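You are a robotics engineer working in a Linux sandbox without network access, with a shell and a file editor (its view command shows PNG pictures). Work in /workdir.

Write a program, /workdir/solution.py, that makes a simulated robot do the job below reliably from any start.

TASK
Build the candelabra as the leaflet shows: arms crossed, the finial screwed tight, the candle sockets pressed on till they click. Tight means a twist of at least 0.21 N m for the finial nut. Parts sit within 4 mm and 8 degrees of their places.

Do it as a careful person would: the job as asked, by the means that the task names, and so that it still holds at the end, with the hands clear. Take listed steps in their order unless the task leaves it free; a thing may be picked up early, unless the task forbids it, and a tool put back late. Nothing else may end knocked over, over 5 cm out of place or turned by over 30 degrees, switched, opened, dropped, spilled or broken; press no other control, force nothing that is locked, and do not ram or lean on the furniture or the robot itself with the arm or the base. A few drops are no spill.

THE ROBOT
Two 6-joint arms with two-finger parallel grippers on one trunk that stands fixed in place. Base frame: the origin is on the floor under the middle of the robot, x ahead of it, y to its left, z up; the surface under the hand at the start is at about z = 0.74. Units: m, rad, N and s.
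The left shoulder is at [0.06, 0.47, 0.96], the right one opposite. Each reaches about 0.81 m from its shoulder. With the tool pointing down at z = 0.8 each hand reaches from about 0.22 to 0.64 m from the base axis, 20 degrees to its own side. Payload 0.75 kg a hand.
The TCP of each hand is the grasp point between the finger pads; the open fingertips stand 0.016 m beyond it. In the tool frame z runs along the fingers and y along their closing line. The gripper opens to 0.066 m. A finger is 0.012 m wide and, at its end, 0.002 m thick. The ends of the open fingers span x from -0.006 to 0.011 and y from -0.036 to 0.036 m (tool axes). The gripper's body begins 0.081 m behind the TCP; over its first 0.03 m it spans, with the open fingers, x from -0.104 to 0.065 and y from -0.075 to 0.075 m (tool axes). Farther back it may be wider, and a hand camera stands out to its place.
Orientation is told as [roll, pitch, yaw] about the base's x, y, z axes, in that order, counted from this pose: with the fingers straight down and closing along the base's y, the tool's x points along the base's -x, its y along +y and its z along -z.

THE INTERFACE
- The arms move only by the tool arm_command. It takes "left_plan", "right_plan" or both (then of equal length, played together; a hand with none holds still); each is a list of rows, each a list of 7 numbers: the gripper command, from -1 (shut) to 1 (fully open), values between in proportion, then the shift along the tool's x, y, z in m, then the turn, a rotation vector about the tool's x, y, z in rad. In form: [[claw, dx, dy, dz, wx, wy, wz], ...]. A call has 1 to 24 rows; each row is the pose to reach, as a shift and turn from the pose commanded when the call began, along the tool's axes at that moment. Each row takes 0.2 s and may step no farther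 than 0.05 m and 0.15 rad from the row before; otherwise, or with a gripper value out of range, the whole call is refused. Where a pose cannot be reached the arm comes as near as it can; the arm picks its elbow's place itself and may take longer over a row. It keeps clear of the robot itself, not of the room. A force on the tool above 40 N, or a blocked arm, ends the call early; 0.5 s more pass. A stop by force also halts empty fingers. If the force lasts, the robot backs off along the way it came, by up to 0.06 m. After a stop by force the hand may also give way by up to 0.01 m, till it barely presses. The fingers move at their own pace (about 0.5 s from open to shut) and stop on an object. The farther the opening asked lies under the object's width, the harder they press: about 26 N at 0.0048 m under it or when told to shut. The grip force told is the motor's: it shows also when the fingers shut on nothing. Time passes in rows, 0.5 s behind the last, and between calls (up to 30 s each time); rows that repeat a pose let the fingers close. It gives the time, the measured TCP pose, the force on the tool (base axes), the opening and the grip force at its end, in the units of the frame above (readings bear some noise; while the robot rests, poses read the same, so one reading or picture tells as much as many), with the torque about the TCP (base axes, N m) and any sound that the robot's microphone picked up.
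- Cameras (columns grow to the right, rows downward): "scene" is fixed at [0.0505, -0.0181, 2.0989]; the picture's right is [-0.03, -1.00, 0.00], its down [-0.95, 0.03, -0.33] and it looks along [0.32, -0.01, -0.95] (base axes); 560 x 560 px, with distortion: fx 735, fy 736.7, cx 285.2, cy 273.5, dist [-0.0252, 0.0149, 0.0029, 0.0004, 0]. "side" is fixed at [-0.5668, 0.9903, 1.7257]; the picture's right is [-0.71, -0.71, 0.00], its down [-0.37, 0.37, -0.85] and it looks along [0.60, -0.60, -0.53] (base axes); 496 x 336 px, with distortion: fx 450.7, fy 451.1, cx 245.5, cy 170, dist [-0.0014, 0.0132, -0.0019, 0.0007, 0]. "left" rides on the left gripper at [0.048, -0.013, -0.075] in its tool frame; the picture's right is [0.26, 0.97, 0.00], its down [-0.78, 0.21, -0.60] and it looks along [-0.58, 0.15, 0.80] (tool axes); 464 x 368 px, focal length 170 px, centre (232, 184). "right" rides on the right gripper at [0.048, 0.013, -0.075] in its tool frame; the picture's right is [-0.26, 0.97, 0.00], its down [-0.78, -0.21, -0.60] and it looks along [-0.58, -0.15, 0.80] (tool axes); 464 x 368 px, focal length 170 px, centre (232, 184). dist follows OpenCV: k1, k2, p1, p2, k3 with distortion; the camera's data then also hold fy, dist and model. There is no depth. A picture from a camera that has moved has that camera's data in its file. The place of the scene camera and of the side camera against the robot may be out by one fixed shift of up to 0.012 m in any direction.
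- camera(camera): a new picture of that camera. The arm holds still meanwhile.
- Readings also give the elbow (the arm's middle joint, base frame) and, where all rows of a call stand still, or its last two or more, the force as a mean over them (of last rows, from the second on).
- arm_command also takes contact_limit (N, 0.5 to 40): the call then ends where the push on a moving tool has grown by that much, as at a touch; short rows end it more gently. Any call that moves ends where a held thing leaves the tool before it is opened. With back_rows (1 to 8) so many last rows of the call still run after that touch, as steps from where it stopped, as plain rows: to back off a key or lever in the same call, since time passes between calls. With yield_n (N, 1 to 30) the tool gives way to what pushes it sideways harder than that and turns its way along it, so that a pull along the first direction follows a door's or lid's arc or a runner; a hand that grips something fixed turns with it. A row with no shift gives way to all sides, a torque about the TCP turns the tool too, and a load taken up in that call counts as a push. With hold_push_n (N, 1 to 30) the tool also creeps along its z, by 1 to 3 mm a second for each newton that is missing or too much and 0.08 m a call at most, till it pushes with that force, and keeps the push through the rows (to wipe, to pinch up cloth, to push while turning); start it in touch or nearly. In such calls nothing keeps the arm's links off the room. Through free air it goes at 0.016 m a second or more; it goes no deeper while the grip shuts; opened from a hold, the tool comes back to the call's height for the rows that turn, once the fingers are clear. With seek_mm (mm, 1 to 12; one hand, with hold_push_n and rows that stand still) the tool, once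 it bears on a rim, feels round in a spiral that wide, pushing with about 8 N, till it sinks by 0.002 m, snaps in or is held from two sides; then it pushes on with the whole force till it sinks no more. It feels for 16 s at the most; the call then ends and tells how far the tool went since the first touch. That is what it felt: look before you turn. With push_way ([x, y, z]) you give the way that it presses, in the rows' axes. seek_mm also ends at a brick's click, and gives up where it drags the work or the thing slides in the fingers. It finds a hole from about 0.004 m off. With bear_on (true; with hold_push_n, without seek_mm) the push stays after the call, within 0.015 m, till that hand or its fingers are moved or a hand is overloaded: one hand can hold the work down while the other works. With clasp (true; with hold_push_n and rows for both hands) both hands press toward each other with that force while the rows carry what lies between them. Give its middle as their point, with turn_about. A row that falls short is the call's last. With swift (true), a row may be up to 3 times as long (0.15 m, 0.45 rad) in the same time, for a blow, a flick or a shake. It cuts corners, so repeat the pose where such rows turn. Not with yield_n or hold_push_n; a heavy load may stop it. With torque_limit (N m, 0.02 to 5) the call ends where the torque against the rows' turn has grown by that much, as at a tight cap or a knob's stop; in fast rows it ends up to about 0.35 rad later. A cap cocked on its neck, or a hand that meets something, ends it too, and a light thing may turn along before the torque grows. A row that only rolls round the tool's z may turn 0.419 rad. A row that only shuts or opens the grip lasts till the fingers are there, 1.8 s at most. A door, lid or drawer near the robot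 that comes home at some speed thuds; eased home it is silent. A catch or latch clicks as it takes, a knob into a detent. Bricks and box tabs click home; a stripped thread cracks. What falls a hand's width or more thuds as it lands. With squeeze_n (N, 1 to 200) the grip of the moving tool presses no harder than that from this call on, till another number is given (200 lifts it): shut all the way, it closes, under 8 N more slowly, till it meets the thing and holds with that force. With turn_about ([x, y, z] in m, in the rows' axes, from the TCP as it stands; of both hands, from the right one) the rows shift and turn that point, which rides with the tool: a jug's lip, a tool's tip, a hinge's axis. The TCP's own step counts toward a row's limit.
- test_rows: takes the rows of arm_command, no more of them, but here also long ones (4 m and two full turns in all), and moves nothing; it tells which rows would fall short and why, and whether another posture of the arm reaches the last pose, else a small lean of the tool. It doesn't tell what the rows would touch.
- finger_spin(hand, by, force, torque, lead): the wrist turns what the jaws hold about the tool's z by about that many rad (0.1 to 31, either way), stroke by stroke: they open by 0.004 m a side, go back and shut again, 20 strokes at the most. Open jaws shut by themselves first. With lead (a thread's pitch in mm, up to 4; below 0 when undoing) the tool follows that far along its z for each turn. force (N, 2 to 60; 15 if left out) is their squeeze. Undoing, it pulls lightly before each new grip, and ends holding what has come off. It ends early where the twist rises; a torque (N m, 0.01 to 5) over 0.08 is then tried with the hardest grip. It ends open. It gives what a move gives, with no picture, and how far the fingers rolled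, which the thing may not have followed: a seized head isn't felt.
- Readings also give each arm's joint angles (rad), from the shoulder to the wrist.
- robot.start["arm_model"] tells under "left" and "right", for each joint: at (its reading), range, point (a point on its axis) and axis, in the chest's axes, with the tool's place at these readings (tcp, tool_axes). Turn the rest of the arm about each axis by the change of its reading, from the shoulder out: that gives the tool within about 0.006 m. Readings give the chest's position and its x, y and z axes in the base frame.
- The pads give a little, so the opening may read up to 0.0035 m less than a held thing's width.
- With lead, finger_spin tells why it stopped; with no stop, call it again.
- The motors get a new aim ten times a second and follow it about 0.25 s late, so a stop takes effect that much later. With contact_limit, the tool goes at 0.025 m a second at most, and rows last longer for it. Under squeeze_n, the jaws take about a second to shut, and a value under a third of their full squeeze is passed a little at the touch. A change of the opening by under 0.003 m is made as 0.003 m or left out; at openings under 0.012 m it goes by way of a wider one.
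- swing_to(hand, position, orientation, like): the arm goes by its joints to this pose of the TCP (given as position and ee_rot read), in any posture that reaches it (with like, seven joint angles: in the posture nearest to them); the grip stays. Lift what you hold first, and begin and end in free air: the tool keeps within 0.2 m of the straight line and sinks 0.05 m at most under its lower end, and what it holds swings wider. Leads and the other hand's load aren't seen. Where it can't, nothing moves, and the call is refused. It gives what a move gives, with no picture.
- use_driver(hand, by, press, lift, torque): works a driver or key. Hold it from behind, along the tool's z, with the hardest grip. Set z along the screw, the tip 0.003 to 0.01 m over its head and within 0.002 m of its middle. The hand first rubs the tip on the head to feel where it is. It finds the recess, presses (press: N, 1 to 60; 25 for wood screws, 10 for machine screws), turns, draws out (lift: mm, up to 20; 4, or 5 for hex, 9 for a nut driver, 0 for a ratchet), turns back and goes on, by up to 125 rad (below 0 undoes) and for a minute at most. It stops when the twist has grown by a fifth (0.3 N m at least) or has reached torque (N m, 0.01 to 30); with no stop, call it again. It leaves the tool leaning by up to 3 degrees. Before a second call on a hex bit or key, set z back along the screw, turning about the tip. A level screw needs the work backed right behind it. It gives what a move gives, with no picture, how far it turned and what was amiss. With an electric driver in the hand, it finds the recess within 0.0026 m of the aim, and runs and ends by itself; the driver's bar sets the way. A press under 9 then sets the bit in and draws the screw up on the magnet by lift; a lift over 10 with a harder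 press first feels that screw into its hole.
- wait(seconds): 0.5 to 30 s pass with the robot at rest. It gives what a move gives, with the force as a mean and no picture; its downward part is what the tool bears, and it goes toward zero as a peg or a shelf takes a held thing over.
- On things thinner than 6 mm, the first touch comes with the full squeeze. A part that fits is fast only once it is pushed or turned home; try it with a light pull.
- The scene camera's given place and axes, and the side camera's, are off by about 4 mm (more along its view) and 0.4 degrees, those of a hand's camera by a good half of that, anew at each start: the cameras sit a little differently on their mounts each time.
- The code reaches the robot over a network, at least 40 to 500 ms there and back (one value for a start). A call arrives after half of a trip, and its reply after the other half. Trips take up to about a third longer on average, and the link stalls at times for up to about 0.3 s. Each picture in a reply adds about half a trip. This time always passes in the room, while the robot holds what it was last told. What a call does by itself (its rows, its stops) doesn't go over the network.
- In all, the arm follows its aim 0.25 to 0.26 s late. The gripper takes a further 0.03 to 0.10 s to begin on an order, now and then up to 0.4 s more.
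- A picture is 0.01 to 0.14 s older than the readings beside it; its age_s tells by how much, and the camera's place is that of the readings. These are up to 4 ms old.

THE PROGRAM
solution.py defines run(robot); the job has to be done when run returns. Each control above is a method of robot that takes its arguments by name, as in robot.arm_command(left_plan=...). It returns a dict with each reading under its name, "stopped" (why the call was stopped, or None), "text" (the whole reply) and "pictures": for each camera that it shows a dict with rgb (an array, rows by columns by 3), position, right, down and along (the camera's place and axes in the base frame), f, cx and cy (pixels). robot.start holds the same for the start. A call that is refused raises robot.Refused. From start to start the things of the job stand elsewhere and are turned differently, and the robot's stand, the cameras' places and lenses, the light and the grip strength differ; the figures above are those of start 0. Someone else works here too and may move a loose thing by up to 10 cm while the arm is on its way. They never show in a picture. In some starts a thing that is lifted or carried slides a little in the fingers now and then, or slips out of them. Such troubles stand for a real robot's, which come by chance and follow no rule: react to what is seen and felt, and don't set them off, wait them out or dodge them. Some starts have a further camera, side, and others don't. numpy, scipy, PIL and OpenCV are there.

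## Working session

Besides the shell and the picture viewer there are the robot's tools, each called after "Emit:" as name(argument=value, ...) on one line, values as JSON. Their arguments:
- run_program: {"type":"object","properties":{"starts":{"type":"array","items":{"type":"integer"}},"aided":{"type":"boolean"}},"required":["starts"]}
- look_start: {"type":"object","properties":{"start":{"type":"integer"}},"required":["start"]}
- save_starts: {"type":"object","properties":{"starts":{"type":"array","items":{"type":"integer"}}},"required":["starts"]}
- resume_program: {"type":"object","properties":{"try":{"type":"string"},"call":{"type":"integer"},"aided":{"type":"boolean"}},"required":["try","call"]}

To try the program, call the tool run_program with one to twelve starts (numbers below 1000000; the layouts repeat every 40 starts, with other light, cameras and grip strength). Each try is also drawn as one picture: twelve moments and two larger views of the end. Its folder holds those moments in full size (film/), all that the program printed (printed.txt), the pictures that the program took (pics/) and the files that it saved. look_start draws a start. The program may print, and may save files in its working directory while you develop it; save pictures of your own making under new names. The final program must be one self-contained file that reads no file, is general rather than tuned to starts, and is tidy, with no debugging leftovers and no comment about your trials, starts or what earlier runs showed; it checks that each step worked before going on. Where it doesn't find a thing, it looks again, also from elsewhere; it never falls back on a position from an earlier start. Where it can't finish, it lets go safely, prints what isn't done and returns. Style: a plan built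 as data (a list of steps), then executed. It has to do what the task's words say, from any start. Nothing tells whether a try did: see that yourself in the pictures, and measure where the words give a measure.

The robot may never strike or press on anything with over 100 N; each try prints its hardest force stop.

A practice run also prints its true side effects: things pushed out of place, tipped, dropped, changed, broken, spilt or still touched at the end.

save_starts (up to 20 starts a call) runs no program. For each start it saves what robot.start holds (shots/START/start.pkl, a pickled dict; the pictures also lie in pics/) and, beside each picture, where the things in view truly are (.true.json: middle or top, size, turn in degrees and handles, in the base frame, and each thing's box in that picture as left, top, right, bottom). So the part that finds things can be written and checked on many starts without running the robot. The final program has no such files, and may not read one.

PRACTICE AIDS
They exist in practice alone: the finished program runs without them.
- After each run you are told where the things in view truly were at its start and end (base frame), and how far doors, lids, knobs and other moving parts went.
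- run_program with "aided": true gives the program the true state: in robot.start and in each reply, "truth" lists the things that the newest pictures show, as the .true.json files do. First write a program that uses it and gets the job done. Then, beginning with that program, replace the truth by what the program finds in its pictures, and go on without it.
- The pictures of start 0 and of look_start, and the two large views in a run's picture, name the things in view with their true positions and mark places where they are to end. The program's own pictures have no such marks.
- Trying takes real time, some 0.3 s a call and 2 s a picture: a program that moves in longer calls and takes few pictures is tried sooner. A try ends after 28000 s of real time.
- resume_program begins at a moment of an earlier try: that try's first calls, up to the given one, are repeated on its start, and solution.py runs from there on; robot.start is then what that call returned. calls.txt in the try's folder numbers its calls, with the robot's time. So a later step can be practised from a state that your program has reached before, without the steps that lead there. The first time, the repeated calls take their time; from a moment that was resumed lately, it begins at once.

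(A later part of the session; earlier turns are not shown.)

```bash
cd /workdir; cat src/f_job.py
```

```text
# ---------------------------------------------------------------- the steps of the job

STACKED = {'purple bead': 0.028, 'pink bead': 0.028, 'spacer': 0.013, 'arm': 0.014}
ROD_SIDE, PITCH = 0.0078, 0.00088
STROKE = 2.7  # how far the wrist rolls to either side
TIGHT = 0.38  # the wrist's reading for a tight finial; it includes the wrist's own friction

# The height above a pin's flange at which a part comes to rest, that at which it has to find its way in, and how far
# it must sink from there to count as in.
CROWN = {'ring': (0, PIN_TOP - FLANGE, 0.004), 'socket': (0.0055, PIN_TOP - FLANGE, 0.004),
         'candle': (0.0205, 0.004 + CUP, 0.005)}

# Where to tap, one after the other, along and across the hand's heading (in steps of the search).
TAPS = np.array([(0, 0), (1, 0), (-1, 0), (0, 0.8), (0, -0.8), (2, 0), (-2, 0), (1.1, 0.9), (-1.1, -0.9), (1.1, -0.9),
                 (-1.1, 0.9), (3, 0), (-3, 0), (0, 1.7), (0, -1.7), (2.2, 1), (-2.2, -1), (2.2, -1), (-2.2, 1)])


def lane(start, end):
    """Cylinders over the way that the foot slides."""
    return np.array([(x, y, 0.07, TABLE, TABLE + 0.02) for x, y, _ in np.linspace(start, end, 12)])


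def crown_over(place):
    """The cylinder that the candelabra's arms and drip rings will fill."""
    return np.array([(*place[:2], 0.122, TABLE, TABLE + 0.2)])


def overreach(bench, place):
    """How far the foot at this place is beyond each hand's reach; the finial's hand has to stand upright over it."""
    finial = next(iter(bench.lying('finial')), bench.foot)
    return [apart(place, arm.shoulder) - reach
            for arm, reach in zip(sorted(bench.arms, key=lambda arm: apart(arm.shoulder, finial.p)), (0.553, 0.59))]


def choose_station(bench):
    """A place for the foot that both hands reach well and that few parts must be cleared from."""
    def cost(place):
        total = sum(40 * max(beyond + 0.03, 0) + 600 * max(beyond + 0.009, 0) for beyond in overreach(bench, place))
        total += 600 * max(0.068 - bench.lookup(bench.ground, place), 0) + 30 * max(0.31 - place[0], 0)
        for part in bench.loose:
            weight = {'rack': 50, 'candle': 50, 'arm': 2}.get(part.kind, 1)
            total += weight * (in_the_way(part, lane(bench.foot.p, place), 0.012) or
                               part.kind in CROWN and in_the_way(part, crown_over(place), 0.013))
        return total + 3 * apart(place, bench.foot.p)

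    return min(np.array(list(itertools.product(np.arange(0.29, 0.41, 0.01), np.arange(-0.04, 0.041, 0.01), [TABLE]))),
               key=cost)


def clear(bench, hindered):
    """Set aside the parts for which `hindered` holds, the easiest first."""
    for _ in range(12):
        parts = [part for part in bench.loose if part.kind not in ('rack', 'candle') and hindered(part)]
        if not parts:
            return
        carry(bench, set_aside(bench, min(parts, key=lambda part: bench.plan(part, [], 0, bench.columns(part)).cost)))
    raise Failed('the place round the foot does not get clear')


def cramped(bench, part, place, columns):
    """Whether a part near this place would be hard to pick up between these cylinders and the candles."""
    columns = np.vstack([columns, cylinders(*bench.lying('rack'), *bench.lying('candle'))])
    return apart(part.p, place) < 0.25 and bench.plan(part, [], 0, columns).cost > 2.5


def clear_lane(bench):
    """Choose the foot's station, and move away whatever lies in its way there."""
    station = choose_station(bench)
    bench.reserved = np.vstack([crown_over(station), lane(bench.foot.p, station)])
    foot = cylinders(*(part.moved(station) for part in bench.built))
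    clear(bench, lambda part: in_the_way(part, bench.reserved[1:], 0.01) or cramped(bench, part, station, foot))
    return station


def clear_round(bench):
    """Move away the parts that could not be picked up from under the candelabra's arms."""
    bench.reserved = crown_over(bench.foot.p)
    clear(bench, lambda part: cramped(bench, part, bench.foot.p, bench.reserved if part.kind in (
        'ring', 'socket', 'finial') else cylinders(*bench.built)))


def rod_pose(foot, held, heading):
    return tool_pose(foot.moved(foot.p, rz(heading)), held)


def stand_off(arm, p, R):
    """The tool place above this one, and as far back as the arm allows, from which the camera has the foot in view."""
    places = [p + 0.125 * UP - back * np.cross(R[:, 1], UP) for back in (0.125, 0.08, 0.04, 0)]
    return next((place for place in places if arm.joints(place, R, 0.03) is not None), places[-1])


def pinch_rod(arm, foot, held, heading):
    """Close the fingers on the rod from this heading; gives the direction and the width that they measure."""
    arm.grip(0.034)
    arm.line(*rod_pose(foot, held, heading), 0.015)
    arm.settle(*rod_pose(foot, held, heading), 0.002)
    close_on(arm, foot)
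    return bearing(arm.R[:, 1]), arm.width


def rod_yaw(*pinches):
    """The yaw of the square rod that these pinches imply."""
    directions, widths = np.transpose(pinches)
    yaws = np.radians(np.arange(90))
    angles = directions - yaws[:, None]
    misfit = ROD_SIDE * (abs(np.cos(angles)) + abs(np.sin(angles))) - widths
    return yaws[np.argmin(misfit.var(axis=1) + 0.3 * misfit.mean(axis=1) ** 2)]


def drag(arm, goal, R):
    """Pull something heavy along: the command runs ahead by as much as the joints gave way on the first half."""
    path = arm.straight(goal, R, 0.008)
    half = max(len(path) // 2, min(len(path), 5))
    arm.follow(path[:half])
    lag = arm.q - arm.aim
    if apart(arm.p, goal) > 0.012:
        arm.send(list(np.linspace(arm.aim, path[-1] - lag, len(path) - half + 5)[1:]))
    arm.send(list(np.linspace(arm.aim, arm.q - arm.lag.mean(axis=0), 3)[1:]))


def slide_foot(bench):
    """Slide the foot by its rod to the station, and turn it on the way so that the arms will point to the corners."""
    station = clear_lane(bench)
    (foot, rod), options = bench.built, []
    for arm, (_, held), heading in itertools.product(bench.arms, holds(foot), HEADINGS):
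        def cost(place, twist):
            pose = rod_pose(foot.moved(place), held, heading + twist)
            return bench.best_pose(arm, [pose], 0.04, bench.columns(*bench.built), 0.12)[0]

        if cost(foot.p, 0) < np.inf:
            for step in (-0.45, 0.45):
                twists = [twist for twist in np.arange(-0.8, 0.81, 0.2)
                          if max(cost(station, twist), cost(station, twist + step)) < 4]
                total = max(cost(foot.p, 0), cost(foot.p, step), cost((foot.p + station) / 2, 0),
                            cost(station, 0), cost(station, step)) - 0.1 * len(twists)
                options.append((total, arm, held, heading, step, twists))
    total, arm, held, heading, step, twists = min(options, key=lambda option: option[0], default=[np.inf] * 6)
    if total == np.inf:
        raise Failed('no hand can slide the foot')
    p, R = rod_pose(foot, held, heading + step)
    arm.opening = 0.05
    bench.travel(arm, arm.joints(stand_off(arm, p, R), R, 0.1))
    locate(bench, arm, arm.look())
    p, R = rod_pose(foot, held, heading + step)
    arm.line(p + (stand_off(arm, p, R) - p) / 3, R)
    yaw = rod_yaw(pinch_rod(arm, foot, held, heading + step), pinch_rod(arm, foot, held, heading))
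    most = 5 * apart(foot.p, station)
    heading += np.clip(min(twists + [0], key=lambda twist: abs(wrap(yaw + twist - np.pi / 4, np.pi / 2))), -most, most)
    drag(arm, *rod_pose(foot.moved(station), held, heading))
    foot.p = rod.p = np.r_[(arm.p + arm.R @ held.p)[:2], TABLE]
    foot.R = rod.R = rz(rod_yaw((bearing(arm.R[:, 1]), arm.width), pinch_rod(arm, foot, held, heading + step)))
    arm.grip(0.04)
    arm.line(stand_off(arm, arm.p, arm.R))
    locate(bench, arm, arm.look())
    if apart(foot.p, station) > 0.025 or max(overreach(bench, foot.p)) > 0:
        raise Failed('the foot did not come to its station')


def locate(bench, arm, view, near=()):
    """Correct the candelabra's place by a hand's picture: as a whole, then the parts `near` by themselves."""
    hiding = [arm.holding()] if arm.held else []
    fit(bench.built, [view], shifts(0.007, 0.007), hiding)
    if bench.placed('arm'):
        fit(bench.built, [view], [turning(UP, 0.08)], hiding)
    if fit(bench.built, [view], shifts(0.001, 0.001, 0.0015), hiding) < 0.35:
        raise Failed('the candelabra is not where it was')
    hiding += [part for part in bench.others(*near) if part.kind != 'arm']
    if near and fit(near, [view], shifts(0.002, 0.002), hiding) < 0.35:
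        raise Failed(f'the {near[0].kind} is not to be seen')


def pile(bench, base):
    """The pin at this base, if there is one, and what sits on it."""
    return [part for part in bench.built if apart(part.p, base.p) < 0.02 and base is not bench.foot]


def offer(bench, arm, yaw, place, depth, step):
    """Bring the held part over its place, and tap about there until it sinks in by `depth`."""
    def mouth():
        return place.base.at(0, place.mouth)

    def pose():
        return tool_pose(arm.held.moved(mouth(), rz(yaw)), arm.held)

    bench.due = arm.held.kind, yaw, place
    p, R = pose()
    ahead = np.cross(R[:, 1], UP)
    forward = R[2, 2] < -0.95 and arm.joints(p + 0.04 * UP + 0.02 * ahead, R) is not None
    lookout = p + 0.04 * UP + 0.02 * ahead * forward
    bench.travel(arm, arm.joints(lookout, R, 0.2))
    for taps in (TAPS[:3], TAPS[:7], TAPS):
        view = arm.look()
        gauge(arm, view)
        locate(bench, arm, view, pile(bench, place.base))
        p, R = pose()
        for along, across in taps * step:
            arm.poise(p + along * ahead + across * R[:, 1], R, arm.held.p, 0.009, 0.0004)
            if arm.sink(arm.held.p, mouth()[2] - depth - 0.003) < mouth()[2] - depth:
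                return
            arm.follow([arm.lowered(arm.q, arm.held.p, mouth()[2] + 0.014)])
        arm.line(lookout, R)
    raise Failed(f'the {arm.held.kind} does not go on')


def lower_to(arm, z):
    """Lower the held part along what guides it; gives the height that it came to."""
    arm.line(arm.p + (z - arm.holding().p[2]) * UP, step=0.008)
    return arm.holding().p[2]


def check(bench, arm, part, near=()):
    """Make sure from above that a part of the candelabra sits where it belongs."""
    view = arm.look()
    locate(bench, arm, view, near)
    for bar in bench.placed('arm') if not near else ():
        fit([bar], [view], [turning(UP, 0.06)], bench.others(bar))
    seen = part.moved(part.p)
    support = fit([seen], [view], shifts(0.001, 0.001, 0.001), bench.others(part))
    if support < 0.4 or view.tint(seen) < 0.3 or np.linalg.norm(seen.p - part.p) > 0.0035:
        raise Failed(f'the {part.kind} does not sit in its place')


def inspect(bench, arm, yaw=0.0):
    """Count the part that was due as built, if it passes the check."""
    kind, _, place = bench.due
    bench.built.append(Part(kind, place.base.at(0, place.rest), rz(yaw)))
    try:
        check(bench, arm, bench.built[-1], pile(bench, place.base))
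    except Failed:
        bench.built.pop()
        raise
    bench.due = None


def on_rod(bench):
    """The next place on the rod."""
    return Place(bench.foot, COLLAR + sum(STACKED.get(part.kind, 0) for part in bench.built), ROD_TOP)


def stack_top(bench):
    return bench.foot.at(0, on_rod(bench).rest)


def thread(bench, kind):
    """Put a bead or the spacer on the rod, as far down as the hand has room."""
    def release():
        return bench.foot.at(0, max(on_rod(bench).rest, ROD_TOP - 0.08))

    arm, goal = take(bench, kind, likenesses(Part(kind, release() + 0.01 * UP)), ROD_TOP + TABLE + 0.03 - release()[2])
    offer(bench, arm, goal.yaw, on_rod(bench), 0.005, 0.003)
    lower_to(arm, release()[2] + 0.001)
    let_go(arm, ROD_TOP + TABLE + 0.025 - arm.p[2])
    inspect(bench, arm)


def thread_arm(bench):
    """Put an arm on the square of the rod; the second goes across the first."""
    first = bench.placed('arm')
    yaws = first[0].yaw + np.array([-0.5, 0.5]) * np.pi if first else bench.foot.yaw + np.arange(4) * np.pi / 2
    seat = stack_top(bench) + 0.01 * UP
    arm, goal = take(bench, 'arm', [Part('arm', seat, rz(yaw)) for yaw in yaws], ROD_TOP + TABLE + 0.04 - seat[2])
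    offer(bench, arm, goal.yaw, on_rod(bench), 0.005, 0.002)
    through = bench.foot.p[2] + SQUARE_TOP - 0.007
    arm.sink(arm.held.p, through - 0.002)
    start = arm.aim

    def swing_to(angle):
        twist = arm.inverse(arm.p, rz(angle) @ arm.R) - arm.inverse(arm.p, arm.R)
        arm.send(list(np.linspace(arm.aim, start + twist, 6)[1:]))

    for swing in (0.07, 0, -0.07, -0.14, 0, 0.14, 0.22, 0.3, 0, -0.22, -0.3, -0.4, -0.5, -0.6, -0.7, -0.8, 0, 0.4, 0.5,
                  0.6, 0.7, 0.8):
        if arm.holding().p[2] < through:
            break
        swing_to(swing)
        if abs(arm.twist) > 0.19:
            swing_to(swing + 0.11 * np.sign(arm.twist))
            break
    else:
        raise Failed('the arm does not go on the square')
    lower_to(arm, stack_top(bench)[2])
    inspect(bench, arm, let_go(arm, ROD_TOP + TABLE + 0.04 - arm.p[2]).yaw)


def roll(arm, angle, pace, **options):
    arm.send(list(np.linspace(arm.aim, arm.aim + ROLL_JOINT * angle, int(abs(angle) / pace) + 2)[1:]), **options)


def bear(arm, angle):
    """Lean on what is held, or ease off, by turning the shoulder's command."""
    arm.send(list(np.linspace(arm.aim, arm.aim + SHOULDER_JOINT * angle, int(abs(angle) / 0.008) + 2)[1:]))


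def start_finial(bench):
    """Set the finial on the rod's tip and give it a first turn; a light pull tells whether the thread has caught."""
    arm, goal = take(bench, 'finial', likenesses(Part('finial', bench.foot.at(0, ROD_TOP))), 0.03)
    yaw = goal.yaw + arm.inverse(*tool_pose(goal, arm.held))[5] + 2.3
    for _ in range(4):
        offer(bench, arm, yaw, on_rod(bench), 0.0015, 0.0015)
        roll(arm, STROKE - arm.aim[5], 0.24)
        height = arm.p[2]
        bear(arm, -0.05)
        if arm.p[2] < height + 0.003:
            bear(arm, 0.025)
            arm.held = bench.due = None
            bench.built.append(Part('finial', bench.foot.at(0, ROD_TOP - 0.005)))
            return arm.grip(0.046)
        arm.line(arm.p + 0.03 * UP)
    raise Failed('the finial does not catch the thread')


def grip_finial(bench, arm, angle):
    """Take the finial on the rod, with the wrist's axis on the rod's and at this angle, and lean on it."""
    finial, = bench.placed('finial')
    arm.grip(0.046)
    roll(arm, angle - arm.aim[5], 0.39)
    locate(bench, arm, arm.look())
    p, R = finial.at(0, 0.03), attitude(bearing(arm.R[:, 1]) - np.pi / 2)
    arm.poise(p, R, np.zeros(3), 0.004, 0.0005)
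    arm.sink(np.zeros(3), p[2])
    close_on(arm, finial)
    bear(arm, 0.02)


def screw_finial(bench):
    """Run the finial down, stroke by stroke, and tighten it by the flats. Leaning on it keeps the foot still."""
    finial, = bench.placed('finial')
    arm = min(bench.arms, key=lambda arm: (arm.aim is arm.rest, apart(arm.shoulder, finial.p)))
    if arm.aim is arm.rest:
        arm.opening = 0.046
        bench.travel(arm, arm.joints(finial.at(0, 0.065), attitude(bearing(finial.p - arm.shoulder)), 0.1))
    for _ in range(12):
        grip_finial(bench, arm, -STROKE)
        roll(arm, 2 * STROKE, 0.24, torque_limit=0.12)
        finial.p[2] = max(finial.p[2] - PITCH * (arm.q[5] + STROKE) / (2 * np.pi), stack_top(bench)[2])
        seated = arm.reply['stopped']
        arm.send([arm.q - arm.lag.mean(axis=0)])
        if seated and finial.p[2] < stack_top(bench)[2] + 2 * PITCH:
            break
    else:
        raise Failed('the finial does not run down')
    arm.grip(0.046)
    arm.line(arm.p + 0.035 * UP)
    arm.reset(arm.aim)
    grip_finial(bench, arm, -1.0)
    widths = [arm.width]
    for _ in range(2):
        bear(arm, -0.02)
        grip_finial(bench, arm, -1.0 + len(widths) * np.pi / 12)
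        widths.append(arm.width)
    if np.argmin(widths) < 2:
        bear(arm, -0.02)
        grip_finial(bench, arm, -1.0 + np.argmin(widths) * np.pi / 12)
    twists = [0]
    while np.mean(twists[-2:]) < TIGHT:
        if len(twists) > 25:
            raise Failed('the finial does not get tight')
        roll(arm, 0.04, 0.02)
        twists.append(arm.twist)
    print(f'The finial is tightened to {np.mean(twists[-2:]):.2f} N m.')
    arm.send([arm.q - arm.lag.mean(axis=0)])
    arm.grip(0.046)
    arm.line(arm.p + LOOK * UP)
    finial.p = stack_top(bench)
    check(bench, arm, finial)
    bench.built += [Part('pin', part.at(x, FLANGE)) for part in bench.placed('arm') for x in (-PIN, PIN)]


def crown(bench, kind):
    """Put a ring, socket or candle on the next pin that lacks one, beginning far from the candles' rack."""
    rest, mouth, depth = CROWN[kind]
    pin = max((pin for pin in bench.placed('pin') if all(part.kind != kind for part in pile(bench, pin))),
              key=lambda pin: apart(pin.p, bench.arms[1].shoulder))
    arm, goal = take(bench, kind, likenesses(Part(kind, pin.at(0, rest + 0.004))), mouth - rest + 0.035)
    for _ in range(3):
        offer(bench, arm, goal.yaw, Place(pin, rest, mouth), depth, 0.0015)
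        if lower_to(arm, pin.p[2] + rest) < pin.p[2] + rest + 0.0045:
            break
        lower_to(arm, pin.p[2] + mouth + 0.02)
    else:
        raise Failed(f'the {kind} sticks on the way down')
    let_go(arm, LOOK)
    inspect(bench, arm)


def press_socket(bench):
    """Press the last socket straight down, with both fingertips on its rim, until it clicks."""
    socket, opening = bench.placed('socket')[-1], 0.022
    ways = [(np.array([0.007 if lean else 0.002, 0, 0.016]), attitude(heading, lean))
            for lean in (0, 0.1, 0.2, 0.3, 0.4) for heading in HEADINGS]
    poses = [(socket.at(0, CUP) - R @ tip, R) for tip, R in ways]
    arm, index = bench.best_hand(poses, opening, bench.columns(socket), 0.035)
    if index is None:
        raise Failed('no hand can press the socket')
    (tip, R), arm.opening = ways[index], opening
    bench.travel(arm, arm.joints(poses[index][0] + 0.035 * UP, R))
    check(bench, arm, socket, pile(bench, socket))
    arm.poise(socket.at(0, CUP) - R @ tip, R, tip, 0.009, 0.0006)
    arm.sink(tip, socket.p[2] + CUP)
    start, lead = arm.aim, arm.compliance(tip)
    for force in np.arange(4, 37, 3):
        arm.send([start + force * lead] * 2)
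        clicked = arm.heard('snap', 'click')
        if clicked or arm.push > 26:
            break
    arm.send([start])
    arm.line(arm.p + LOOK * UP, R, 0.012)
    if not clicked:
        raise Failed('the socket does not click')
    socket.p[2] -= 0.0015
```

```bash
cd /workdir; cat lk.py t29.py; cat dev/drop2.py; cat ed.py; ls -la /tmp/*.pkl; cp -r src /tmp/src_ctx11
```

```text
exec(open('/workdir/st.py').read())
import pickle
L=pickle.load(open('/tmp/looks.pkl','rb'))
def V(o):
    out=[]
    for d in o['views']:
        v=View.__new__(View); v.__dict__.update(d); v.rgb=np.float32(v.rgb); v.free=np.float32(v.free); out.append(v)
    return out
def case(run,i): return next(o for o in L if o['run'].endswith(run) and o['i']==i)
def sheet(items,half,name='v/m.png',size=380,cols=4):
    ims=[]
    for v,p,lab in items:
        c=v.project(p.middle).astype(int); h=half; big=cv2.copyMakeBorder(np.uint8(v.rgb),300,300,300,300,0); k=size/2/h
        im=cv2.resize(big[c[1]+300-h:c[1]+300+h,c[0]+300-h:c[0]+300+h],(size,size),interpolation=cv2.INTER_CUBIC)
        for q in v.project(edges([p],v,[])[0]): cv2.circle(im,tuple(((q-c+h+.5)*k).astype(int)),1,(255,255,0),-1)
        cv2.putText(im,lab,(3,14),0,.45,(255,0,0),1); ims.append(im)
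    ims+=[0*ims[0]]*(-len(ims)%cols)
    cv2.imwrite(name,np.vstack([np.hstack(ims[k:k+cols]) for k in range(0,len(ims),cols)])[...,::-1])
# evaluate identify on the looks: t29.py [hard]
exec(open('/workdir/lk.py').read())
import multiprocessing as mp
def centre(p): return p.at(0,max(h for _,_,h in p.shape['body'])/2)
def one(k):
    o=L[k]; views=V(o); others=[Part(*x) for x in o['others']]; g=Part(*o['guess']); t0=time.time()
    s,p=identify(views,g,others)
    tint=np.mean([v.tint(p) for v in views]); rnd=np.mean([v.mat_round(p,others,0) for v in views])
    return k,s,agreement(p,views,others),tint,rnd,(p.kind,p.p,p.R),time.time()-t0
if __name__=='__main__':
    cv2.setNumThreads(1)
    ks=[k for k,o in enumerate(L) if len(sys.argv)<2 or o['old']<.72]
    with mp.Pool(2) as pool: R=pool.map(one,ks,1)
    pickle.dump(R,open('/tmp/R.pkl','wb'))
    bad=0; off={}
    for k,s,a,tint,rnd,p,t in R:
        o=L[k]
        if o['truth'] is not None and s>.7: off.setdefault(o['run'].split('_')[1],[]).append(centre(Part(*p))-o['truth'][:3])
    if len(sys.argv)<2: pickle.dump(off,open('/tmp/off.pkl','wb'))
    off=pickle.load(open('/tmp/off.pkl','rb'))
    for k,s,a,tint,rnd,p,t in R:
        o=L[k]; p=Part(*p); tilt=np.degrees(np.arccos(np.clip(p.R[2,2],-1,1)))
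        if o['truth'] is None and (s<.4 or p.kind=='socket'): continue
        if o['truth'] is None: print('  none',o['run'],o['i'],p.kind,'s %.2f a %.2f tint %.2f rnd %.2f tilt %.0f'%(s,a,tint,rnd,tilt)); continue
        e=(centre(p)-o['truth'][:3]-np.median(off.get(o['run'].split('_')[1],[np.zeros(3)]),axis=0))*1e3; tt=o['truth'][3]
        dt=abs(tilt-tt) if p.kind not in('purple bead','pink bead','spacer') else min(abs(tilt-tt),abs(180-tilt-tt))
        wrong=np.hypot(*e[:2])>5 or abs(e[2])>6 or dt>15; bad+=wrong
        if wrong or s<.6: print('WRONG' if wrong else 'ok   ',o['run'],o['i'],p.kind,'s %.2f a %.2f tint %.2f rnd %.2f'%(s,a,tint,rnd),e.round(),'tilt %.0f/%.0f'%(tilt,tt),'%.1fs'%t)
    print('wrong',bad,'of',len(R),'time',np.mean([r[-1] for r in R]))
RNG = np.random.default_rng()
_travel = Bench.travel
def travel(self, arm, goal, margin=0.02):
    arm.dropping = bool(arm.held and self.due and not arm.balks and RNG.random() < {'ring': .15, 'socket': .3, 'candle': .3}.get(arm.held.kind, .6))
    try: _travel(self, arm, goal, margin)
    finally: arm.dropping = False
Bench.travel = travel
_send0 = Arm.send
def send0(self, aims, **kw):
    if not getattr(self, 'dropping', False): return _send0(self, aims, **kw)
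    self.dropping = False; steps = []
    for a, b in zip([self.aim, *aims], aims):
        count = self.rows_between(a, b); steps += [a + (b - a) * (k + 1) / count for k in range(count)]
    k = min(RNG.integers(2, 11), len(steps) - 1)
    _send0(self, steps[:k]); say('  DROP', self.held.kind, self.p, k, len(steps))
    self.opening = min(self.width + .012, WIDEST)
    _send0(self, steps[k:k + 1]); self.grip(0); raise Failed('dropped')
Arm.send = send0
def sub(f,a,b,n=1):
    f={'a':'src/a_base.py','b':'src/b_vision.py','c':'src/c_arm.py','d':'src/d_bench.py','e':'src/e_hands.py','f':'src/f_job.py','g':'src/g_run.py'}.get(f,f)
    s=open(f).read(); assert s.count(a)>=1,(f,a); assert n==0 or s.count(a)==n,(f,a,s.count(a)); open(f,'w').write(s.replace(a,b))
def between(f,a,b,new):
    f={'a':'src/a_base.py','b':'src/b_vision.py','c':'src/c_arm.py','d':'src/d_bench.py','e':'src/e_hands.py','f':'src/f_job.py','g':'src/g_run.py'}.get(f,f)
    s=open(f).read(); i=s.index(a); j=s.index(b,i) if b else len(s); open(f,'w').write(s[:i]+new+s[j:])
-rw-r--r-- 1 agent agent     15380 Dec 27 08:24 /tmp/R.pkl
-rw-r--r-- 1 agent agent      1386 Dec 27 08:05 /tmp/arms.pkl
-rw-r--r-- 1 agent agent 214869882 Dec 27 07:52 /tmp/cand.pkl
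-rw-r--r-- 1 agent agent 156377544 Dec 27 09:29 /tmp/due.pkl
-rw-r--r-- 1 agent agent 412904102 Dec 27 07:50 /tmp/looks.pkl
-rw-r--r-- 1 agent agent     14640 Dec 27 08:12 /tmp/off.pkl
```

```bash
cd /workdir; cat dev/wrap.py; cat lg.py; cat st.py; cat mk.py; sed -n 205,228p src/b_vision.py
```

```text
# ======== development wrapper
import pickle, os, sys, time, traceback, base64, zlib
np.set_printoptions(precision=4, suppress=True, linewidth=200)
VERBOSE = False
D = dict(views=[], fits=[], calls=[], states={}, notes=[])
NAME = {'foot': 'candelabra foot', 'arm': 'candelabra arm', 'ring': 'drip ring', 'spacer': 'gem spacer', 'finial': 'finial nut',
        'purple bead': 'faceted bead', 'pink bead': 'faceted bead', 'candle': 'taper candle'}
class Spy:
    def __init__(s, robot, n): s.r = robot; s.start = robot.start; s.Refused = robot.Refused; s.n = n; s.t = 0; s.truth = None; s.rgb = None
    def __getattr__(s, name):
        f = getattr(s.r, name)
        def g(**kw):
            s.n += 1
            r = f(**kw); s.t = r.get('time', s.t); s.truth = r.get('truth', s.truth)
            if name == 'camera': s.pic = r['pictures'][kw['camera']]; s.rgb = s.pic['rgb']
            else:
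                extra = [l[:260] for l in r['text'].split('\n') if not l.startswith(('left_', 'right_', 'chest', 'time')) and 'joints allow' not in l and l.strip()]
                if name != 'test_rows' and (r.get('stopped') or 'heard' in r['text'] or 'short' in r['text']): say('  !', name, extra)
            return r
        return g
LINES = []
def say(*a): LINES.append(' '.join(map(str, ['[%d %.0fs]' % (ROBOT.n, ROBOT.t), *a])))
def snap(parts): return [(p.kind, p.p.copy(), p.R.copy()) for p in parts]
def wrap_look(cls):
    old = cls.look
    def look(self):
        v = old(self); v.id = len(D['views'])
        D['views'].append(dict(rgb=ROBOT.rgb, given=getattr(self, 'given', None) and (self.given.c, self.given.R), pic={k: x for k, x in ROBOT.pic.items() if k != 'rgb'}, c=v.c, R=v.R, q=v.q, f=v.f, h=getattr(self, 'name', 'scene'), width=getattr(self, 'width', 0), truth=ROBOT.truth,
                               n=ROBOT.n, by=sys._getframe(1).f_code.co_name, error=self.error.copy()))
        return v
    cls.look = look
wrap_look(Arm); wrap_look(Overhead)
_fit = fit
def fit(parts, views, freedom, others=()):
    by = sys._getframe(1).f_code.co_name; before = snap(parts)
    s = _fit(parts, views, freedom, others)
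    if by not in ('detect', 'sightings', 'identify', '<genexpr>', 'agreement', '<listcomp>', 'find_due'):
        D['fits'].append(dict(view=views[0].id, by=by, before=before, after=snap(parts), support=s, others=snap(others)))
        if by == 'gone' and s > .62: pass
        elif VERBOSE or s < .45 or by != 'locate' or parts[0].kind != 'foot': say('   fit', len(D['fits']) - 1, by, parts[0].kind, 'sup %.2f' % s, 'd', ((parts[0].p - before[0][1]) * 1e3).round(1), np.degrees(turn_of(parts[0].R @ before[0][2].T)).round(1))
    return s
_send = Arm.send
def send(self, aims, **kw):
    try: _send(self, aims, **kw)
    finally: D['calls'].append(dict(n=ROBOT.n, h=self.name, by=sys._getframe(1).f_code.co_name, aim=self.aim.copy(), q=self.q.copy(), F=self.reply[self.name + '_ft_force'], M=self.reply[self.name + '_wrist_torque'], w=self.width, gf=self.reply[self.name + '_gripper_force']))
Arm.send = send
_sink = Arm.sink
def sink(self, offset, z):
    a = self.p + self.R @ offset; r = _sink(self, offset, z)
    say('   sink from', a, 'to', self.p + self.R @ offset, 'want %.4f' % z, 'F', self.reply[self.name + '_ft_force']); return r
Arm.sink = sink
_identify = identify
def identify(views, guess, others):
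    s, p = _identify(views, guess, others)
    if views:
        D['fits'].append(dict(view=views[0].id, views=[v.id for v in views], by='identify', before=snap([guess]), after=snap([p]), support=s, others=snap(others)))
    say('   fit', len(D['fits']) - 1, 'identify', p.kind, len(views), 'views sup %.2f' % s, p.middle, 'tilt %.0f' % np.degrees(np.arccos(p.R[2, 2])), 'yaw %.0f' % np.degrees(bearing(p.R[:, 2]))); return s, p
_scan = Bench.search
def scan(self, *a):
    _scan(self, *a); say('  scan', [(p.kind[:4], *(p.p[:2] * 1e3).round().astype(int).tolist(), round(float(getattr(p, 'score', 0)), 2)) + (() if p.upright else ('lying',)) for p in self.built[:1] + self.loose])
Bench.search = scan
_pull = pull_clear
def pull_clear(bench, part):
    say('  pull', part.kind, part.middle); r = _pull(bench, part); say('  pulled', r); return r
_pick = pick_up
def pick_up(bench, move):
    say('  pick', move.part.kind, move.part.p[:2], move.arm.name, 'cost %.2f lean %.2f' % (move.cost, np.arccos(-tool_pose(move.part.moved(move.part.p, move.axes), move.held)[1][2, 2])), '->', move.goal and move.goal.p)
    _pick(bench, move); a = move.arm
    say('  held', (a.held.p * 1e3).round(1), 'w', a.width, 'gf', a.reply[a.name + '_gripper_force'])
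def state(bench):
    return dict(n=ROBOT.n, arms=[(a.error, a.mount, a.aim, a.aim is a.rest, a.opening, a.held and snap([a.held])[0], a.lag) for a in bench.arms], overhead=(bench.overhead.error, bench.overhead.given.c, bench.overhead.given.R),
                loose=snap(bench.loose), built=snap(bench.built), rest={k: v for k, v in bench.__dict__.items() if k in ('reserved',)}, backdrop=None,
                mat=None if bench.mat is None else np.packbits(bench.mat))
def restore(robot, S):
    class R0: pass
    r0 = R0(); r0.start = dict(robot.start)
    if 'left_position' not in r0.start: r0.start.update(robot.wait(seconds=0.5))
    r0.start['pictures'] = {k: robot.camera(camera=k)['pictures'][k] for k in ('left', 'right', 'scene')}
    bench = Bench(r0); bench.robot = bench.overhead.robot = robot
    for a, (e, m, aim, rest, o, h, lag) in zip(bench.arms, S['arms']):
        a.robot = robot; a.error, a.mount, a.aim, a.opening, a.held = e, m, a.rest if rest else aim, o, h and Part(*h); a.read(a.reply)
    bench.overhead.error = S['overhead'][0]
    bench.loose = [Part(*p) for p in S['loose']]; bench.built = [Part(*p) for p in S['built']]; bench.__dict__.update(S['rest'])
    ch = Map([], *AREA); sh = len(ch.x), len(ch.y)
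    bench.mat = np.unpackbits(S['mat'])[:sh[0] * sh[1]].reshape(sh) > 0
    bench.clutter = [(np.ones((1, 1)), 0)]; bench.ground = None
    return bench
_run = run
def run(robot):
    global ROBOT, Bench
    S = pickle.loads(zlib.decompress(base64.b64decode(RESUME))) if RESUME else None
    ROBOT = Spy(robot, S['n'] if S else 0); t0 = time.time()
    for k, (text, action, *args) in enumerate(PLAN):
        def step(bench, *a, action=action, text=text, k=k):
            if k not in D['states']: D['states'][k] = state(bench); D['states'][k]['maps'] = [(np.float16(f), t) for f, t in bench.clutter], None if bench.ground is None else np.float16(bench.ground)
            say('== step', k, text, 'real %.0f' % (time.time() - t0))
            return action(bench, *a)
        PLAN[k] = (text, step, *args)
    if STOP: del PLAN[STOP:]
    if S:
        del PLAN[:FIRST]
        b = restore(ROBOT, S); b.clutter = [(np.float32(f), t) for f, t in S['maps'][0]]; b.ground = np.float32(S['maps'][1])
        Bench = lambda robot: b
    global print
    print = say
    try: _run(ROBOT)
    except Failed: pass
    except Exception: say('FAILED ' + traceback.format_exc()[-900:])
    finally:
        del print
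        open('printed_full.txt', 'w').write('\n'.join(LINES))
        print('\n'.join([l[:900 if 'File' in l else 150] for l in LINES if 'FAILED' in l or 'Could not' in l or 'is built' in l or ('!' in l and 'snap' not in l and 'torque grew' not in l) or 'N m' in l][-14:] + [l for l in LINES if '== step' in l][-1:]))
        print('end real %.0f' % (time.time() - t0)); pickle.dump(D, open('log.pkl', 'wb'))
#!/usr/bin/env python3
# lg.py RUN a b [max]: filtered, capped log
import sys,re
a,b=int(sys.argv[2]),int(sys.argv[3]); out=[]
for l in open(f'/workdir/runs/{sys.argv[1]}/printed_full.txt'):
    m=re.match(r'\[(\d+) ',l)
    if m and a<=int(m[1])<=b and not re.search(r'agreement|find_due|gone|locate|sink from|find_candles|find_foot|held \[|gauge|stops so far',l): out.append(re.sub(r' \d+s\]|  +',' ',l.rstrip())[:135])
n=int(sys.argv[4]) if len(sys.argv)>4 else 24
print('\n'.join(out[:n]),'\n(%d more)'%(len(out)-n) if len(out)>n else '')
# offline: bench=bench_at(run, step)
exec(open('/workdir/show.py').read().split("if __name__")[0])
def bench_at(run,step):
    D=load(run);S=D['states'][step];b=Bench(Fake(0))
    for a,(e,m,aim,rest,o,h,lag) in zip(b.arms,S['arms']):
        a.error,a.mount,a.aim,a.opening,a.held=e,m,a.rest if rest else aim,o,h and Part(*h);a.q=a.aim+a.lag.mean(axis=0);a.p,a.R=a.pose(a.q)
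    b.overhead.error=S['overhead'][0]
    b.loose=[Part(*p) for p in S['loose']];b.built=[Part(*p) for p in S['built']];b.__dict__.update(S['rest'])
    b.clutter=[(np.float32(f),t) for f,t in S['maps'][0]];b.ground=np.float32(S['maps'][1])
    b.mat=np.unpackbits(S['mat'])[:b.ground.size].reshape(b.ground.shape)>0
    return b
def plot(b,name='v/m.png',extra=()):
    sc=3;im=np.zeros((*b.ground.shape,3),np.uint8);im[b.ground>0]=(90,140,90);im[b.clutter[0][0]<=0]=(0,140,200);im[b.clutter[1][0]<=0]=(0,0,200)
    im=cv2.resize(im[::-1,::-1],None,fx=2,fy=2,interpolation=cv2.INTER_NEAREST);H,W=im.shape[:2]
    for p in b.loose+b.built+list(extra):
        for x,y,r,_,_ in cylinders(p): cv2.circle(im,(int(W-(y-AREA[0][1])*1000),int(H-(x-AREA[0][0])*1000)),int(r*1000),(255,255,255),1)
        if p in b.loose: cv2.putText(im,p.kind[:4],(int(W-(p.p[1]-AREA[0][1])*1000)+14,int(H-(p.p[0]-AREA[0][0])*1000)),0,.45,(0,255,255),1)
    cv2.imwrite(name,im)
def views_of(D,b,ids):
    out=[]
    for i in ids:
        v=D['views'][i]
        if v['h']=='scene':
            w=View(dict(v['pic'],rgb=v['rgb']));e=b.overhead.error;w.c,w.R=w.c+e[:3],turn(e[3:])@w.R
        else:
            a=b.arms[v['h']=='right'];w=View(dict(v['pic'],rgb=v['rgb']));w.c,w.R=a.camera(v['q']);p,R=a.pose(v['q'])
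            w.hide_fingers([p+finger_points(v['width'],side,(0.016,-0.06))@R.T for side in(-1,1)])
        w.id=i;out.append(w)
    return out
#!/usr/bin/env python
# mk.py final | mk.py dev [stop=N] [from=runs/NNN_startS:step] [extra=dev/x.py]
import sys,glob,pickle,zlib,base64
src=''.join(open(f).read() for f in sorted(glob.glob('/workdir/src/[a-z]_*.py')))
o=dict(a.split('=') for a in sys.argv[2:])
if sys.argv[1]=='dev':
    res,first='',0
    if 'from' in o:
        d,first=o['from'].split(':');first=int(first);S=pickle.load(open(d+'/log.pkl','rb'))['states'][first]
        res=base64.b64encode(zlib.compress(pickle.dumps(S))).decode();print('resume at call',S['n'],len(res))
    if 'extra' in o: src+='\n'+open(o['extra']).read()
    src+='\nSTOP=%s\nFIRST=%d\nRESUME=%r\n'%(o.get('stop',0),first,res)+open('/workdir/dev/wrap.py').read()
open('/workdir/solution.py','w').write(src);compile(src,'s','exec')
        if 'dist' in picture:
            def lens(fy):
                return np.array([[self.f, 0, self.middle[0]], [0, fy, self.middle[1]], [0, 0, 1]])
            rgb, self.free = (cv2.undistort(image, lens(picture['fy']), np.array(picture['dist'], float), None, lens(self.f))
                              for image in (rgb, self.free))
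        self.rgb = cv2.GaussianBlur(rgb, (0, 0), 0.6)

    def project(self, points):
        local = (np.asarray(points) - self.c) @ self.R
        return local[..., :2] / np.maximum(local[..., 2:], 0.01) * self.f + self.middle

    def on_plane(self, pixel, z):
        ray = self.R @ np.r_[(np.asarray(pixel) - self.middle) / self.f, 1]
        return self.c + ray * (z - self.c[2]) / ray[2]

    @staticmethod
    def sample(image, pixels):
        if not pixels.size:
            return np.zeros(pixels.shape[:-1] + image.shape[2:])
        return cv2.remap(image, np.float32(pixels[..., 0]), np.float32(pixels[..., 1]), cv2.INTER_LINEAR)

    def region(self, points):
        """The pixels within the outline of these points."""
        outline = cv2.convexHull(np.int32(np.clip(self.project(points), -4000, 4000)))
```

```bash
cd /workdir; grep -l "looks.pkl" *.py; cat t28.py; cat t38.py; ls runs | tail -30 | tr '\n' ' '; df -h /workdir /tmp | cat; free -m
```

```text
lk.py
t25.py
t36.py
t38.py
exec(open('/workdir/lk.py').read())
C=pickle.load(open('/tmp/cand.pkl','rb'))
def mk(r):
    v=View.__new__(View); v.__dict__.update(r[6]); v.rgb=np.float32(v.rgb); v.free=np.float32(v.free); return v
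res={True:[],False:[]}
KINDS['candle']['zones']=[(BRIGHT,.089,annulus(.004,.009))]
for r in C:
    v=mk(r); c=Part(*r[5])
    t=v.tint(c); l=v.sample(v.tones()[...,2],v.project(next(c.zones(60))[1])[None]).mean()
    res[bool(r[4])].append([t,l,r[3],t*r[3]])
for k in res: print(k,np.percentile(res[k],[0,5,50,95,100],axis=0).round(2))
res={True:[],False:[]}
for r in C:
    v=mk(r); c=Part(*r[5]); res[bool(r[4])].append(agreement(c,[v],[])*v.tint(c))
for k in res: print(k,np.percentile(res[k],[0,5,50,95,100],axis=0).round(2))
# t38.py HALF run:fit ... show identify fits from the logs (one row of three per fit)
exec(open('/workdir/lk.py').read().replace("L=pickle.load(open('/tmp/looks.pkl','rb'))",""))
items=[];Ds={}
for a in sys.argv[2:]:
    run,i=a.split(':')
    if run not in Ds: Ds={run:(load(run),bench_at(run,1))}
    D,b=Ds[run]; f=D['fits'][int(i)]; p=Part(*f['after'][0]); o=[Part(*x) for x in f['others']]
    vs=views_of(D,b,f.get('views',[f['view']]))
    items+=[(v,p,'%s %.2f'%(a[9:],agreement(p,[v],o))) for v in (vs+vs[-1:]*2)[:3]]
sheet(items,int(sys.argv[1]),size=260,cols=6)
059_start28 059_start34 059_start5 060_start34 061_start1 061_start17 061_start20 061_start28 061_start34 061_start5 062_start41 062_start46 062_start50 062_start53 063_start42 063_start43 063_start44 063_start47 063_start48 063_start49 063_start51 063_start52 064_start106 064_start107 064_start122 064_start123 064_start124 064_start129 064_start131 064_start132 Filesystem      Size  Used Avail Use% Mounted on
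/dev/vda        252G   20G   62G  25% /
/dev/vda        252G   20G   62G  25% /
               total        used        free      shared  buff/cache   available
Mem:            3984         351        3044          13         834        3633
Swap:              0           0           0
```

```bash
cd /workdir; cat t25.py; for r in runs/064_*; do echo $r; grep -E "identify" $r/printed_full.txt | awk '$9>0.4 || $10>0.4' | grep -v " 1 views" | cut -c1-120 | head -12; done
```

```text
# build test set of close looks -> /tmp/looks.pkl
exec(open('/workdir/st.py').read())
import glob,pickle
NAME={'arm':'candelabra arm','ring':'drip ring','spacer':'gem spacer','finial':'finial nut','purple bead':'faceted bead','pink bead':'faceted bead','candle':'taper candle','socket':'taper socket'}
out=[]
for run in [r[5:] for r in sorted(glob.glob('runs/058_*')+glob.glob('runs/06[0134]_*'))]:
    D=load(run); b=bench_at(run,max(k for k in D['states'] if k<=3)); seen=set(); last={}
    for i,f in enumerate(D['fits']):
        if f['by']!='identify' or len(f['views'])<2 or tuple(f['views']) in seen: continue
        seen.add(tuple(f['views'])); g=Part(*f['before'][0]); others=[Part(*o) for o in f['others']]
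        key=(g.kind,*(g.middle[:2]/.012).round())
        if key in last: continue
        last[key]=1
        T=[np.r_[t['centre'],t['tilt']] for v in f['views'] for t in (D['views'][v]['truth'] or []) if t['name']==NAME[g.kind]]
        T=[t for t in T if apart(t,g.middle)<(.07 if g.kind in('arm','candle') else .04) and t[2]<.81 and all(apart(t,o.middle)>.012 for o in others if NAME.get(o.kind)==NAME[g.kind])]
        views=views_of(D,b,f['views'])
        for v in views:
            c=np.clip(v.project(g.middle),0,[463,367]).astype(int); h=150 if g.kind in('arm','candle') else 100; x0,y0=np.maximum(c-h,0)
            v.rgb=np.uint8(v.rgb.round()); v.free=np.uint8(v.free)
        if T or np.random.default_rng(i).random()<.3: out.append(dict(run=run,i=i,views=[v.__dict__ for v in views],guess=f['before'][0],others=f['others'],truth=T[0] if T else None,old=f['support'],oldp=f['after'][0]))
pickle.dump(out,open('/tmp/looks.pkl','wb'))
import collections
print(len(out),collections.Counter((o['guess'][0],o['truth'] is not None) for o in out))
for o in out:
    if o['truth'] is not None and o['old']<.72: print(o['run'],o['i'],o['guess'][0],'%.2f'%o['old'],o['truth'],'guess off %.0f'%(1e3*apart(o['truth'],Part(*o['guess']).middle)),'tilt %.0f'%np.degrees(np.arccos(o['oldp'][2][2,2])))
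runs/064_start106
[135 248s]    fit 271 identify purple bead 2 views sup 0.94 [0.6009 0.216  0.754 ] tilt 0 yaw 0
[135 248s]    fit 460 identify purple bead 2 views sup 0.90 [0.6    0.2163 0.7553] tilt 2 yaw 101
[197 369s]    fit 680 identify spacer 3 views sup 0.84 [0.3878 0.2733 0.7465] tilt 0 yaw 0
[204 383s]    fit 696 identify arm 3 views sup 0.82 [0.5863 0.2702 0.747 ] tilt 0 yaw 0
[343 582s]    fit 873 identify finial 3 views sup 0.90 [0.3472 0.2092 0.7555] tilt 131 yaw -46
[370 634s]    fit 1002 identify finial 3 views sup 0.79 [0.3579 0.216  0.7545] tilt 80 yaw 3
[598 989s]    fit 1104 identify ring 3 views sup 0.82 [0.4602 0.3241 0.747 ] tilt 0 yaw 0
[834 1379s]    fit 1481 identify socket 3 views sup 0.26 [0.2809 0.1895 0.7539] tilt 90 yaw 99
[843 1413s]    fit 1752 identify socket 3 views sup 0.07 [ 0.5183 -0.3724  0.7609] tilt 52 yaw 110
[843 1413s]    fit 2050 identify socket 3 views sup 0.18 [ 0.5299 -0.3846  0.764 ] tilt 59 yaw 102
[854 1457s]    fit 2453 identify socket 3 views sup 0.29 [ 0.5525 -0.3494  0.7716] tilt 95 yaw 97
[858 1476s]    fit 2632 identify socket 2 views sup 0.00 [ 0.605  -0.2279  0.7545] tilt 75 yaw 1
runs/064_start107
[162 281s]    fit 232 identify spacer 3 views sup 0.99 [0.4077 0.0787 0.7465] tilt 0 yaw 0
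[222 385s]    fit 471 identify pink bead 3 views sup 0.91 [ 0.4135 -0.3701  0.754 ] tilt 0 yaw 0
[222 385s]    fit 688 identify pink bead 3 views sup 0.83 [ 0.4135 -0.3702  0.7534] tilt 1 yaw 137
[285 523s]    fit 827 identify arm 3 views sup 0.83 [0.3927 0.1214 0.747 ] tilt 0 yaw 0
[401 722s]    fit 1203 identify purple bead 3 views sup 0.00 [0.275  0.0259 0.754 ] tilt 0 yaw 0
[416 774s]    fit 1492 identify purple bead 3 views sup 0.72 [0.328  0.0198 0.787 ] tilt 66 yaw 124
[431 826s]    fit 1763 identify purple bead 3 views sup 0.16 [0.3827 0.017  0.7706] tilt 103 yaw -176
[446 877s]    fit 2037 identify purple bead 3 views sup 0.23 [0.3714 0.02   0.7576] tilt 55 yaw -176
[461 928s]    fit 2245 identify purple bead 3 views sup 0.00 [0.3428 0.0646 0.754 ] tilt 0 yaw 0
[475 980s]    fit 2543 identify purple bead 3 views sup 0.00 [0.2956 0.0629 0.754 ] tilt 0 yaw 0
[539 1095s]    fit 2797 identify purple bead 3 views sup 0.00 [0.2695 0.0179 0.754 ] tilt 0 yaw 0
[554 1147s]    fit 3083 identify purple bead 3 views sup 0.86 [0.3276 0.0202 0.7874] tilt 65 yaw 112
runs/064_start122
[127 272s]    fit 296 identify purple bead 3 views sup 0.91 [0.546  0.3128 0.754 ] tilt 0 yaw 0
[127 272s]    fit 525 identify purple bead 3 views sup 0.81 [0.5461 0.3129 0.7534] tilt 0 yaw 84
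[185 406s]    fit 745 identify spacer 3 views sup 0.81 [0.3831 0.2495 0.7557] tilt 90 yaw 75
[268 566s]    fit 1003 identify pink bead 3 views sup 0.88 [0.4074 0.2258 0.754 ] tilt 0 yaw 0
[268 566s]    fit 1268 identify pink bead 3 views sup 0.67 [0.4064 0.2251 0.7543] tilt 48 yaw -168
[323 697s]    fit 1406 identify arm 3 views sup 0.86 [0.4498 0.1979 0.747 ] tilt 0 yaw 0
[323 697s]    fit 1422 identify arm 3 views sup 0.85 [0.4512 0.2401 0.747 ] tilt 0 yaw 0
[330 717s]    fit 1438 identify arm 3 views sup 0.85 [0.4513 0.2407 0.747 ] tilt 0 yaw 0
[416 896s]    fit 1548 identify arm 3 views sup 0.85 [0.3924 0.1103 0.7544] tilt 90 yaw 91
[416 896s]    fit 1780 identify arm 3 views sup 0.41 [0.3751 0.0449 0.852 ] tilt 12 yaw -76
[449 999s]    fit 1814 identify arm 3 views sup 0.86 [0.444  0.1855 0.747 ] tilt 0 yaw 0
[528 1155s]    fit 1981 identify finial 3 views sup 0.70 [0.4738 0.3927 0.7555] tilt 131 yaw -5
runs/064_start123
[156 265s]    fit 154 identify finial 3 views sup 0.78 [0.4099 0.4274 0.7543] tilt 90 yaw 62
[213 381s]    fit 374 identify spacer 3 views sup 0.98 [0.4122 0.0673 0.7465] tilt 0 yaw 0
[338 614s]    fit 889 identify arm 3 views sup 0.61 [0.4168 0.1927 0.7639] tilt 89 yaw -1
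[398 764s]    fit 948 identify arm 3 views sup 0.78 [0.4988 0.0061 0.747 ] tilt 0 yaw 0
[483 924s]    fit 1115 identify finial 3 views sup 0.89 [0.5089 0.3026 0.7543] tilt 90 yaw -147
[723 1323s]    fit 1417 identify ring 3 views sup 0.28 [ 0.2418 -0.377   0.7656] tilt 97 yaw 91
[730 1349s]    fit 1568 identify ring 3 views sup 0.16 [ 0.5615 -0.3984  0.7674] tilt 129 yaw -159
[745 1400s]    fit 1803 identify ring 3 views sup 0.49 [0.3003 0.0147 0.8268] tilt 108 yaw -18
[816 1552s]    fit 1999 identify ring 3 views sup 0.37 [0.2611 0.0128 0.747 ] tilt 0 yaw 0
[830 1604s]    fit 2222 identify ring 3 views sup 0.54 [0.2945 0.0022 0.7699] tilt 14 yaw 134
[845 1655s]    fit 2412 identify ring 3 views sup 0.55 [ 0.3315 -0.0319  0.747 ] tilt 180 yaw -150
[860 1708s]    fit 2608 identify ring 3 views sup 0.56 [0.3619 0.0095 0.747 ] tilt 180 yaw -90
runs/064_start124
[178 299s]    fit 235 identify spacer 3 views sup 0.76 [ 0.406  -0.1444  0.7557] tilt 90 yaw -6
[238 417s]    fit 397 identify finial 3 views sup 0.90 [0.569  0.4182 0.7543] tilt 90 yaw -130
[253 458s]    fit 549 identify finial 3 views sup 0.92 [0.5687 0.418  0.7543] tilt 90 yaw -130
runs/064_start129
[145 294s]    fit 227 identify ring 3 views sup 0.73 [ 0.3176 -0.1759  0.747 ] tilt 0 yaw 0
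[155 319s]    fit 339 identify finial 3 views sup 0.83 [0.5632 0.2437 0.7543] tilt 90 yaw 106
[165 346s]    fit 415 identify purple bead 3 views sup 0.91 [ 0.3825 -0.1854  0.754 ] tilt 0 yaw 0
[165 346s]    fit 638 identify purple bead 3 views sup 0.61 [ 0.3826 -0.1861  0.7544] tilt 36 yaw -86
[230 482s]    fit 1087 identify spacer 3 views sup 0.01 [ 0.5426 -0.208   0.7534] tilt 118 yaw -98
[244 528s]    fit 1127 identify spacer 3 views sup 0.77 [0.3938 0.0893 0.7465] tilt 0 yaw 0
[312 657s]    fit 1366 identify pink bead 3 views sup 0.88 [0.4284 0.2771 0.754 ] tilt 0 yaw 0
[376 781s]    fit 1504 identify arm 3 views sup 0.72 [0.5376 0.2033 0.7544] tilt 90 yaw 27
[376 781s]    fit 1520 identify arm 3 views sup 0.72 [0.5376 0.2033 0.7544] tilt 90 yaw 27
[436 898s]    fit 1703 identify purple bead 3 views sup 0.95 [0.4893 0.4742 0.7576] tilt 55 yaw -135
[436 898s]    fit 1986 identify purple bead 3 views sup 0.85 [0.4893 0.4745 0.7582] tilt 56 yaw -135
[523 1064s]    fit 2039 identify arm 3 views sup 0.85 [0.5019 0.25   0.747 ] tilt 0 yaw 0
runs/064_start131
[151 310s]    fit 278 identify purple bead 2 views sup 0.90 [0.6038 0.2396 0.7576] tilt 55 yaw 31
[151 310s]    fit 461 identify purple bead 2 views sup 0.75 [0.6025 0.2404 0.7595] tilt 59 yaw 30
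[212 440s]    fit 681 identify spacer 3 views sup 0.99 [0.5079 0.1599 0.7465] tilt 0 yaw 0
[335 691s]    fit 1037 identify arm 3 views sup 0.78 [0.5027 0.1562 0.7544] tilt 90 yaw 119
[395 804s]    fit 1142 identify purple bead 3 views sup 0.93 [0.512  0.2656 0.7579] tilt 90 yaw 64
[395 804s]    fit 1446 identify purple bead 3 views sup 0.81 [0.512  0.2656 0.7589] tilt 90 yaw 64
[463 947s]    fit 1623 identify purple bead 3 views sup 0.88 [0.302  0.1881 0.7576] tilt 55 yaw 158
[534 1088s]    fit 1678 identify arm 3 views sup 0.85 [0.4582 0.1842 0.747 ] tilt 0 yaw 0
runs/064_start132
[74 148s]    fit 34 identify ring 3 views sup 0.76 [0.2498 0.0741 0.747 ] tilt 0 yaw 0
[186 334s]    fit 114 identify spacer 3 views sup 0.91 [0.2761 0.1156 0.7465] tilt 0 yaw 0
[247 445s]    fit 353 identify pink bead 3 views sup 0.87 [0.4874 0.1449 0.754 ] tilt 0 yaw 0
[247 445s]    fit 663 identify pink bead 3 views sup 0.78 [0.4875 0.1449 0.7556] tilt 1 yaw -170
[294 536s]    fit 705 identify arm 3 views sup 0.84 [0.3416 0.2215 0.747 ] tilt 0 yaw 0
[359 653s]    fit 888 identify purple bead 3 views sup 0.87 [0.3796 0.2283 0.754 ] tilt 0 yaw 0
[359 653s]    fit 1174 identify purple bead 3 views sup 0.77 [0.3796 0.2283 0.7549] tilt 1 yaw -73
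[424 799s]    fit 1257 identify arm 3 views sup 0.69 [0.415  0.0254 0.7544] tilt 90 yaw -155
[424 799s]    fit 1408 identify arm 3 views sup 0.69 [0.4137 0.0259 0.7576] tilt 91 yaw -155
[424 799s]    fit 1601 identify arm 3 views sup 0.21 [0.4064 0.0223 0.7644] tilt 57 yaw 152
[453 880s]    fit 1785 identify arm 3 views sup 0.71 [ 0.4353 -0.3499  0.7558] tilt 90 yaw -148
[480 963s]    fit 1921 identify finial 3 views sup 0.76 [0.3511 0.3383 0.7543] tilt 90 yaw 133
```

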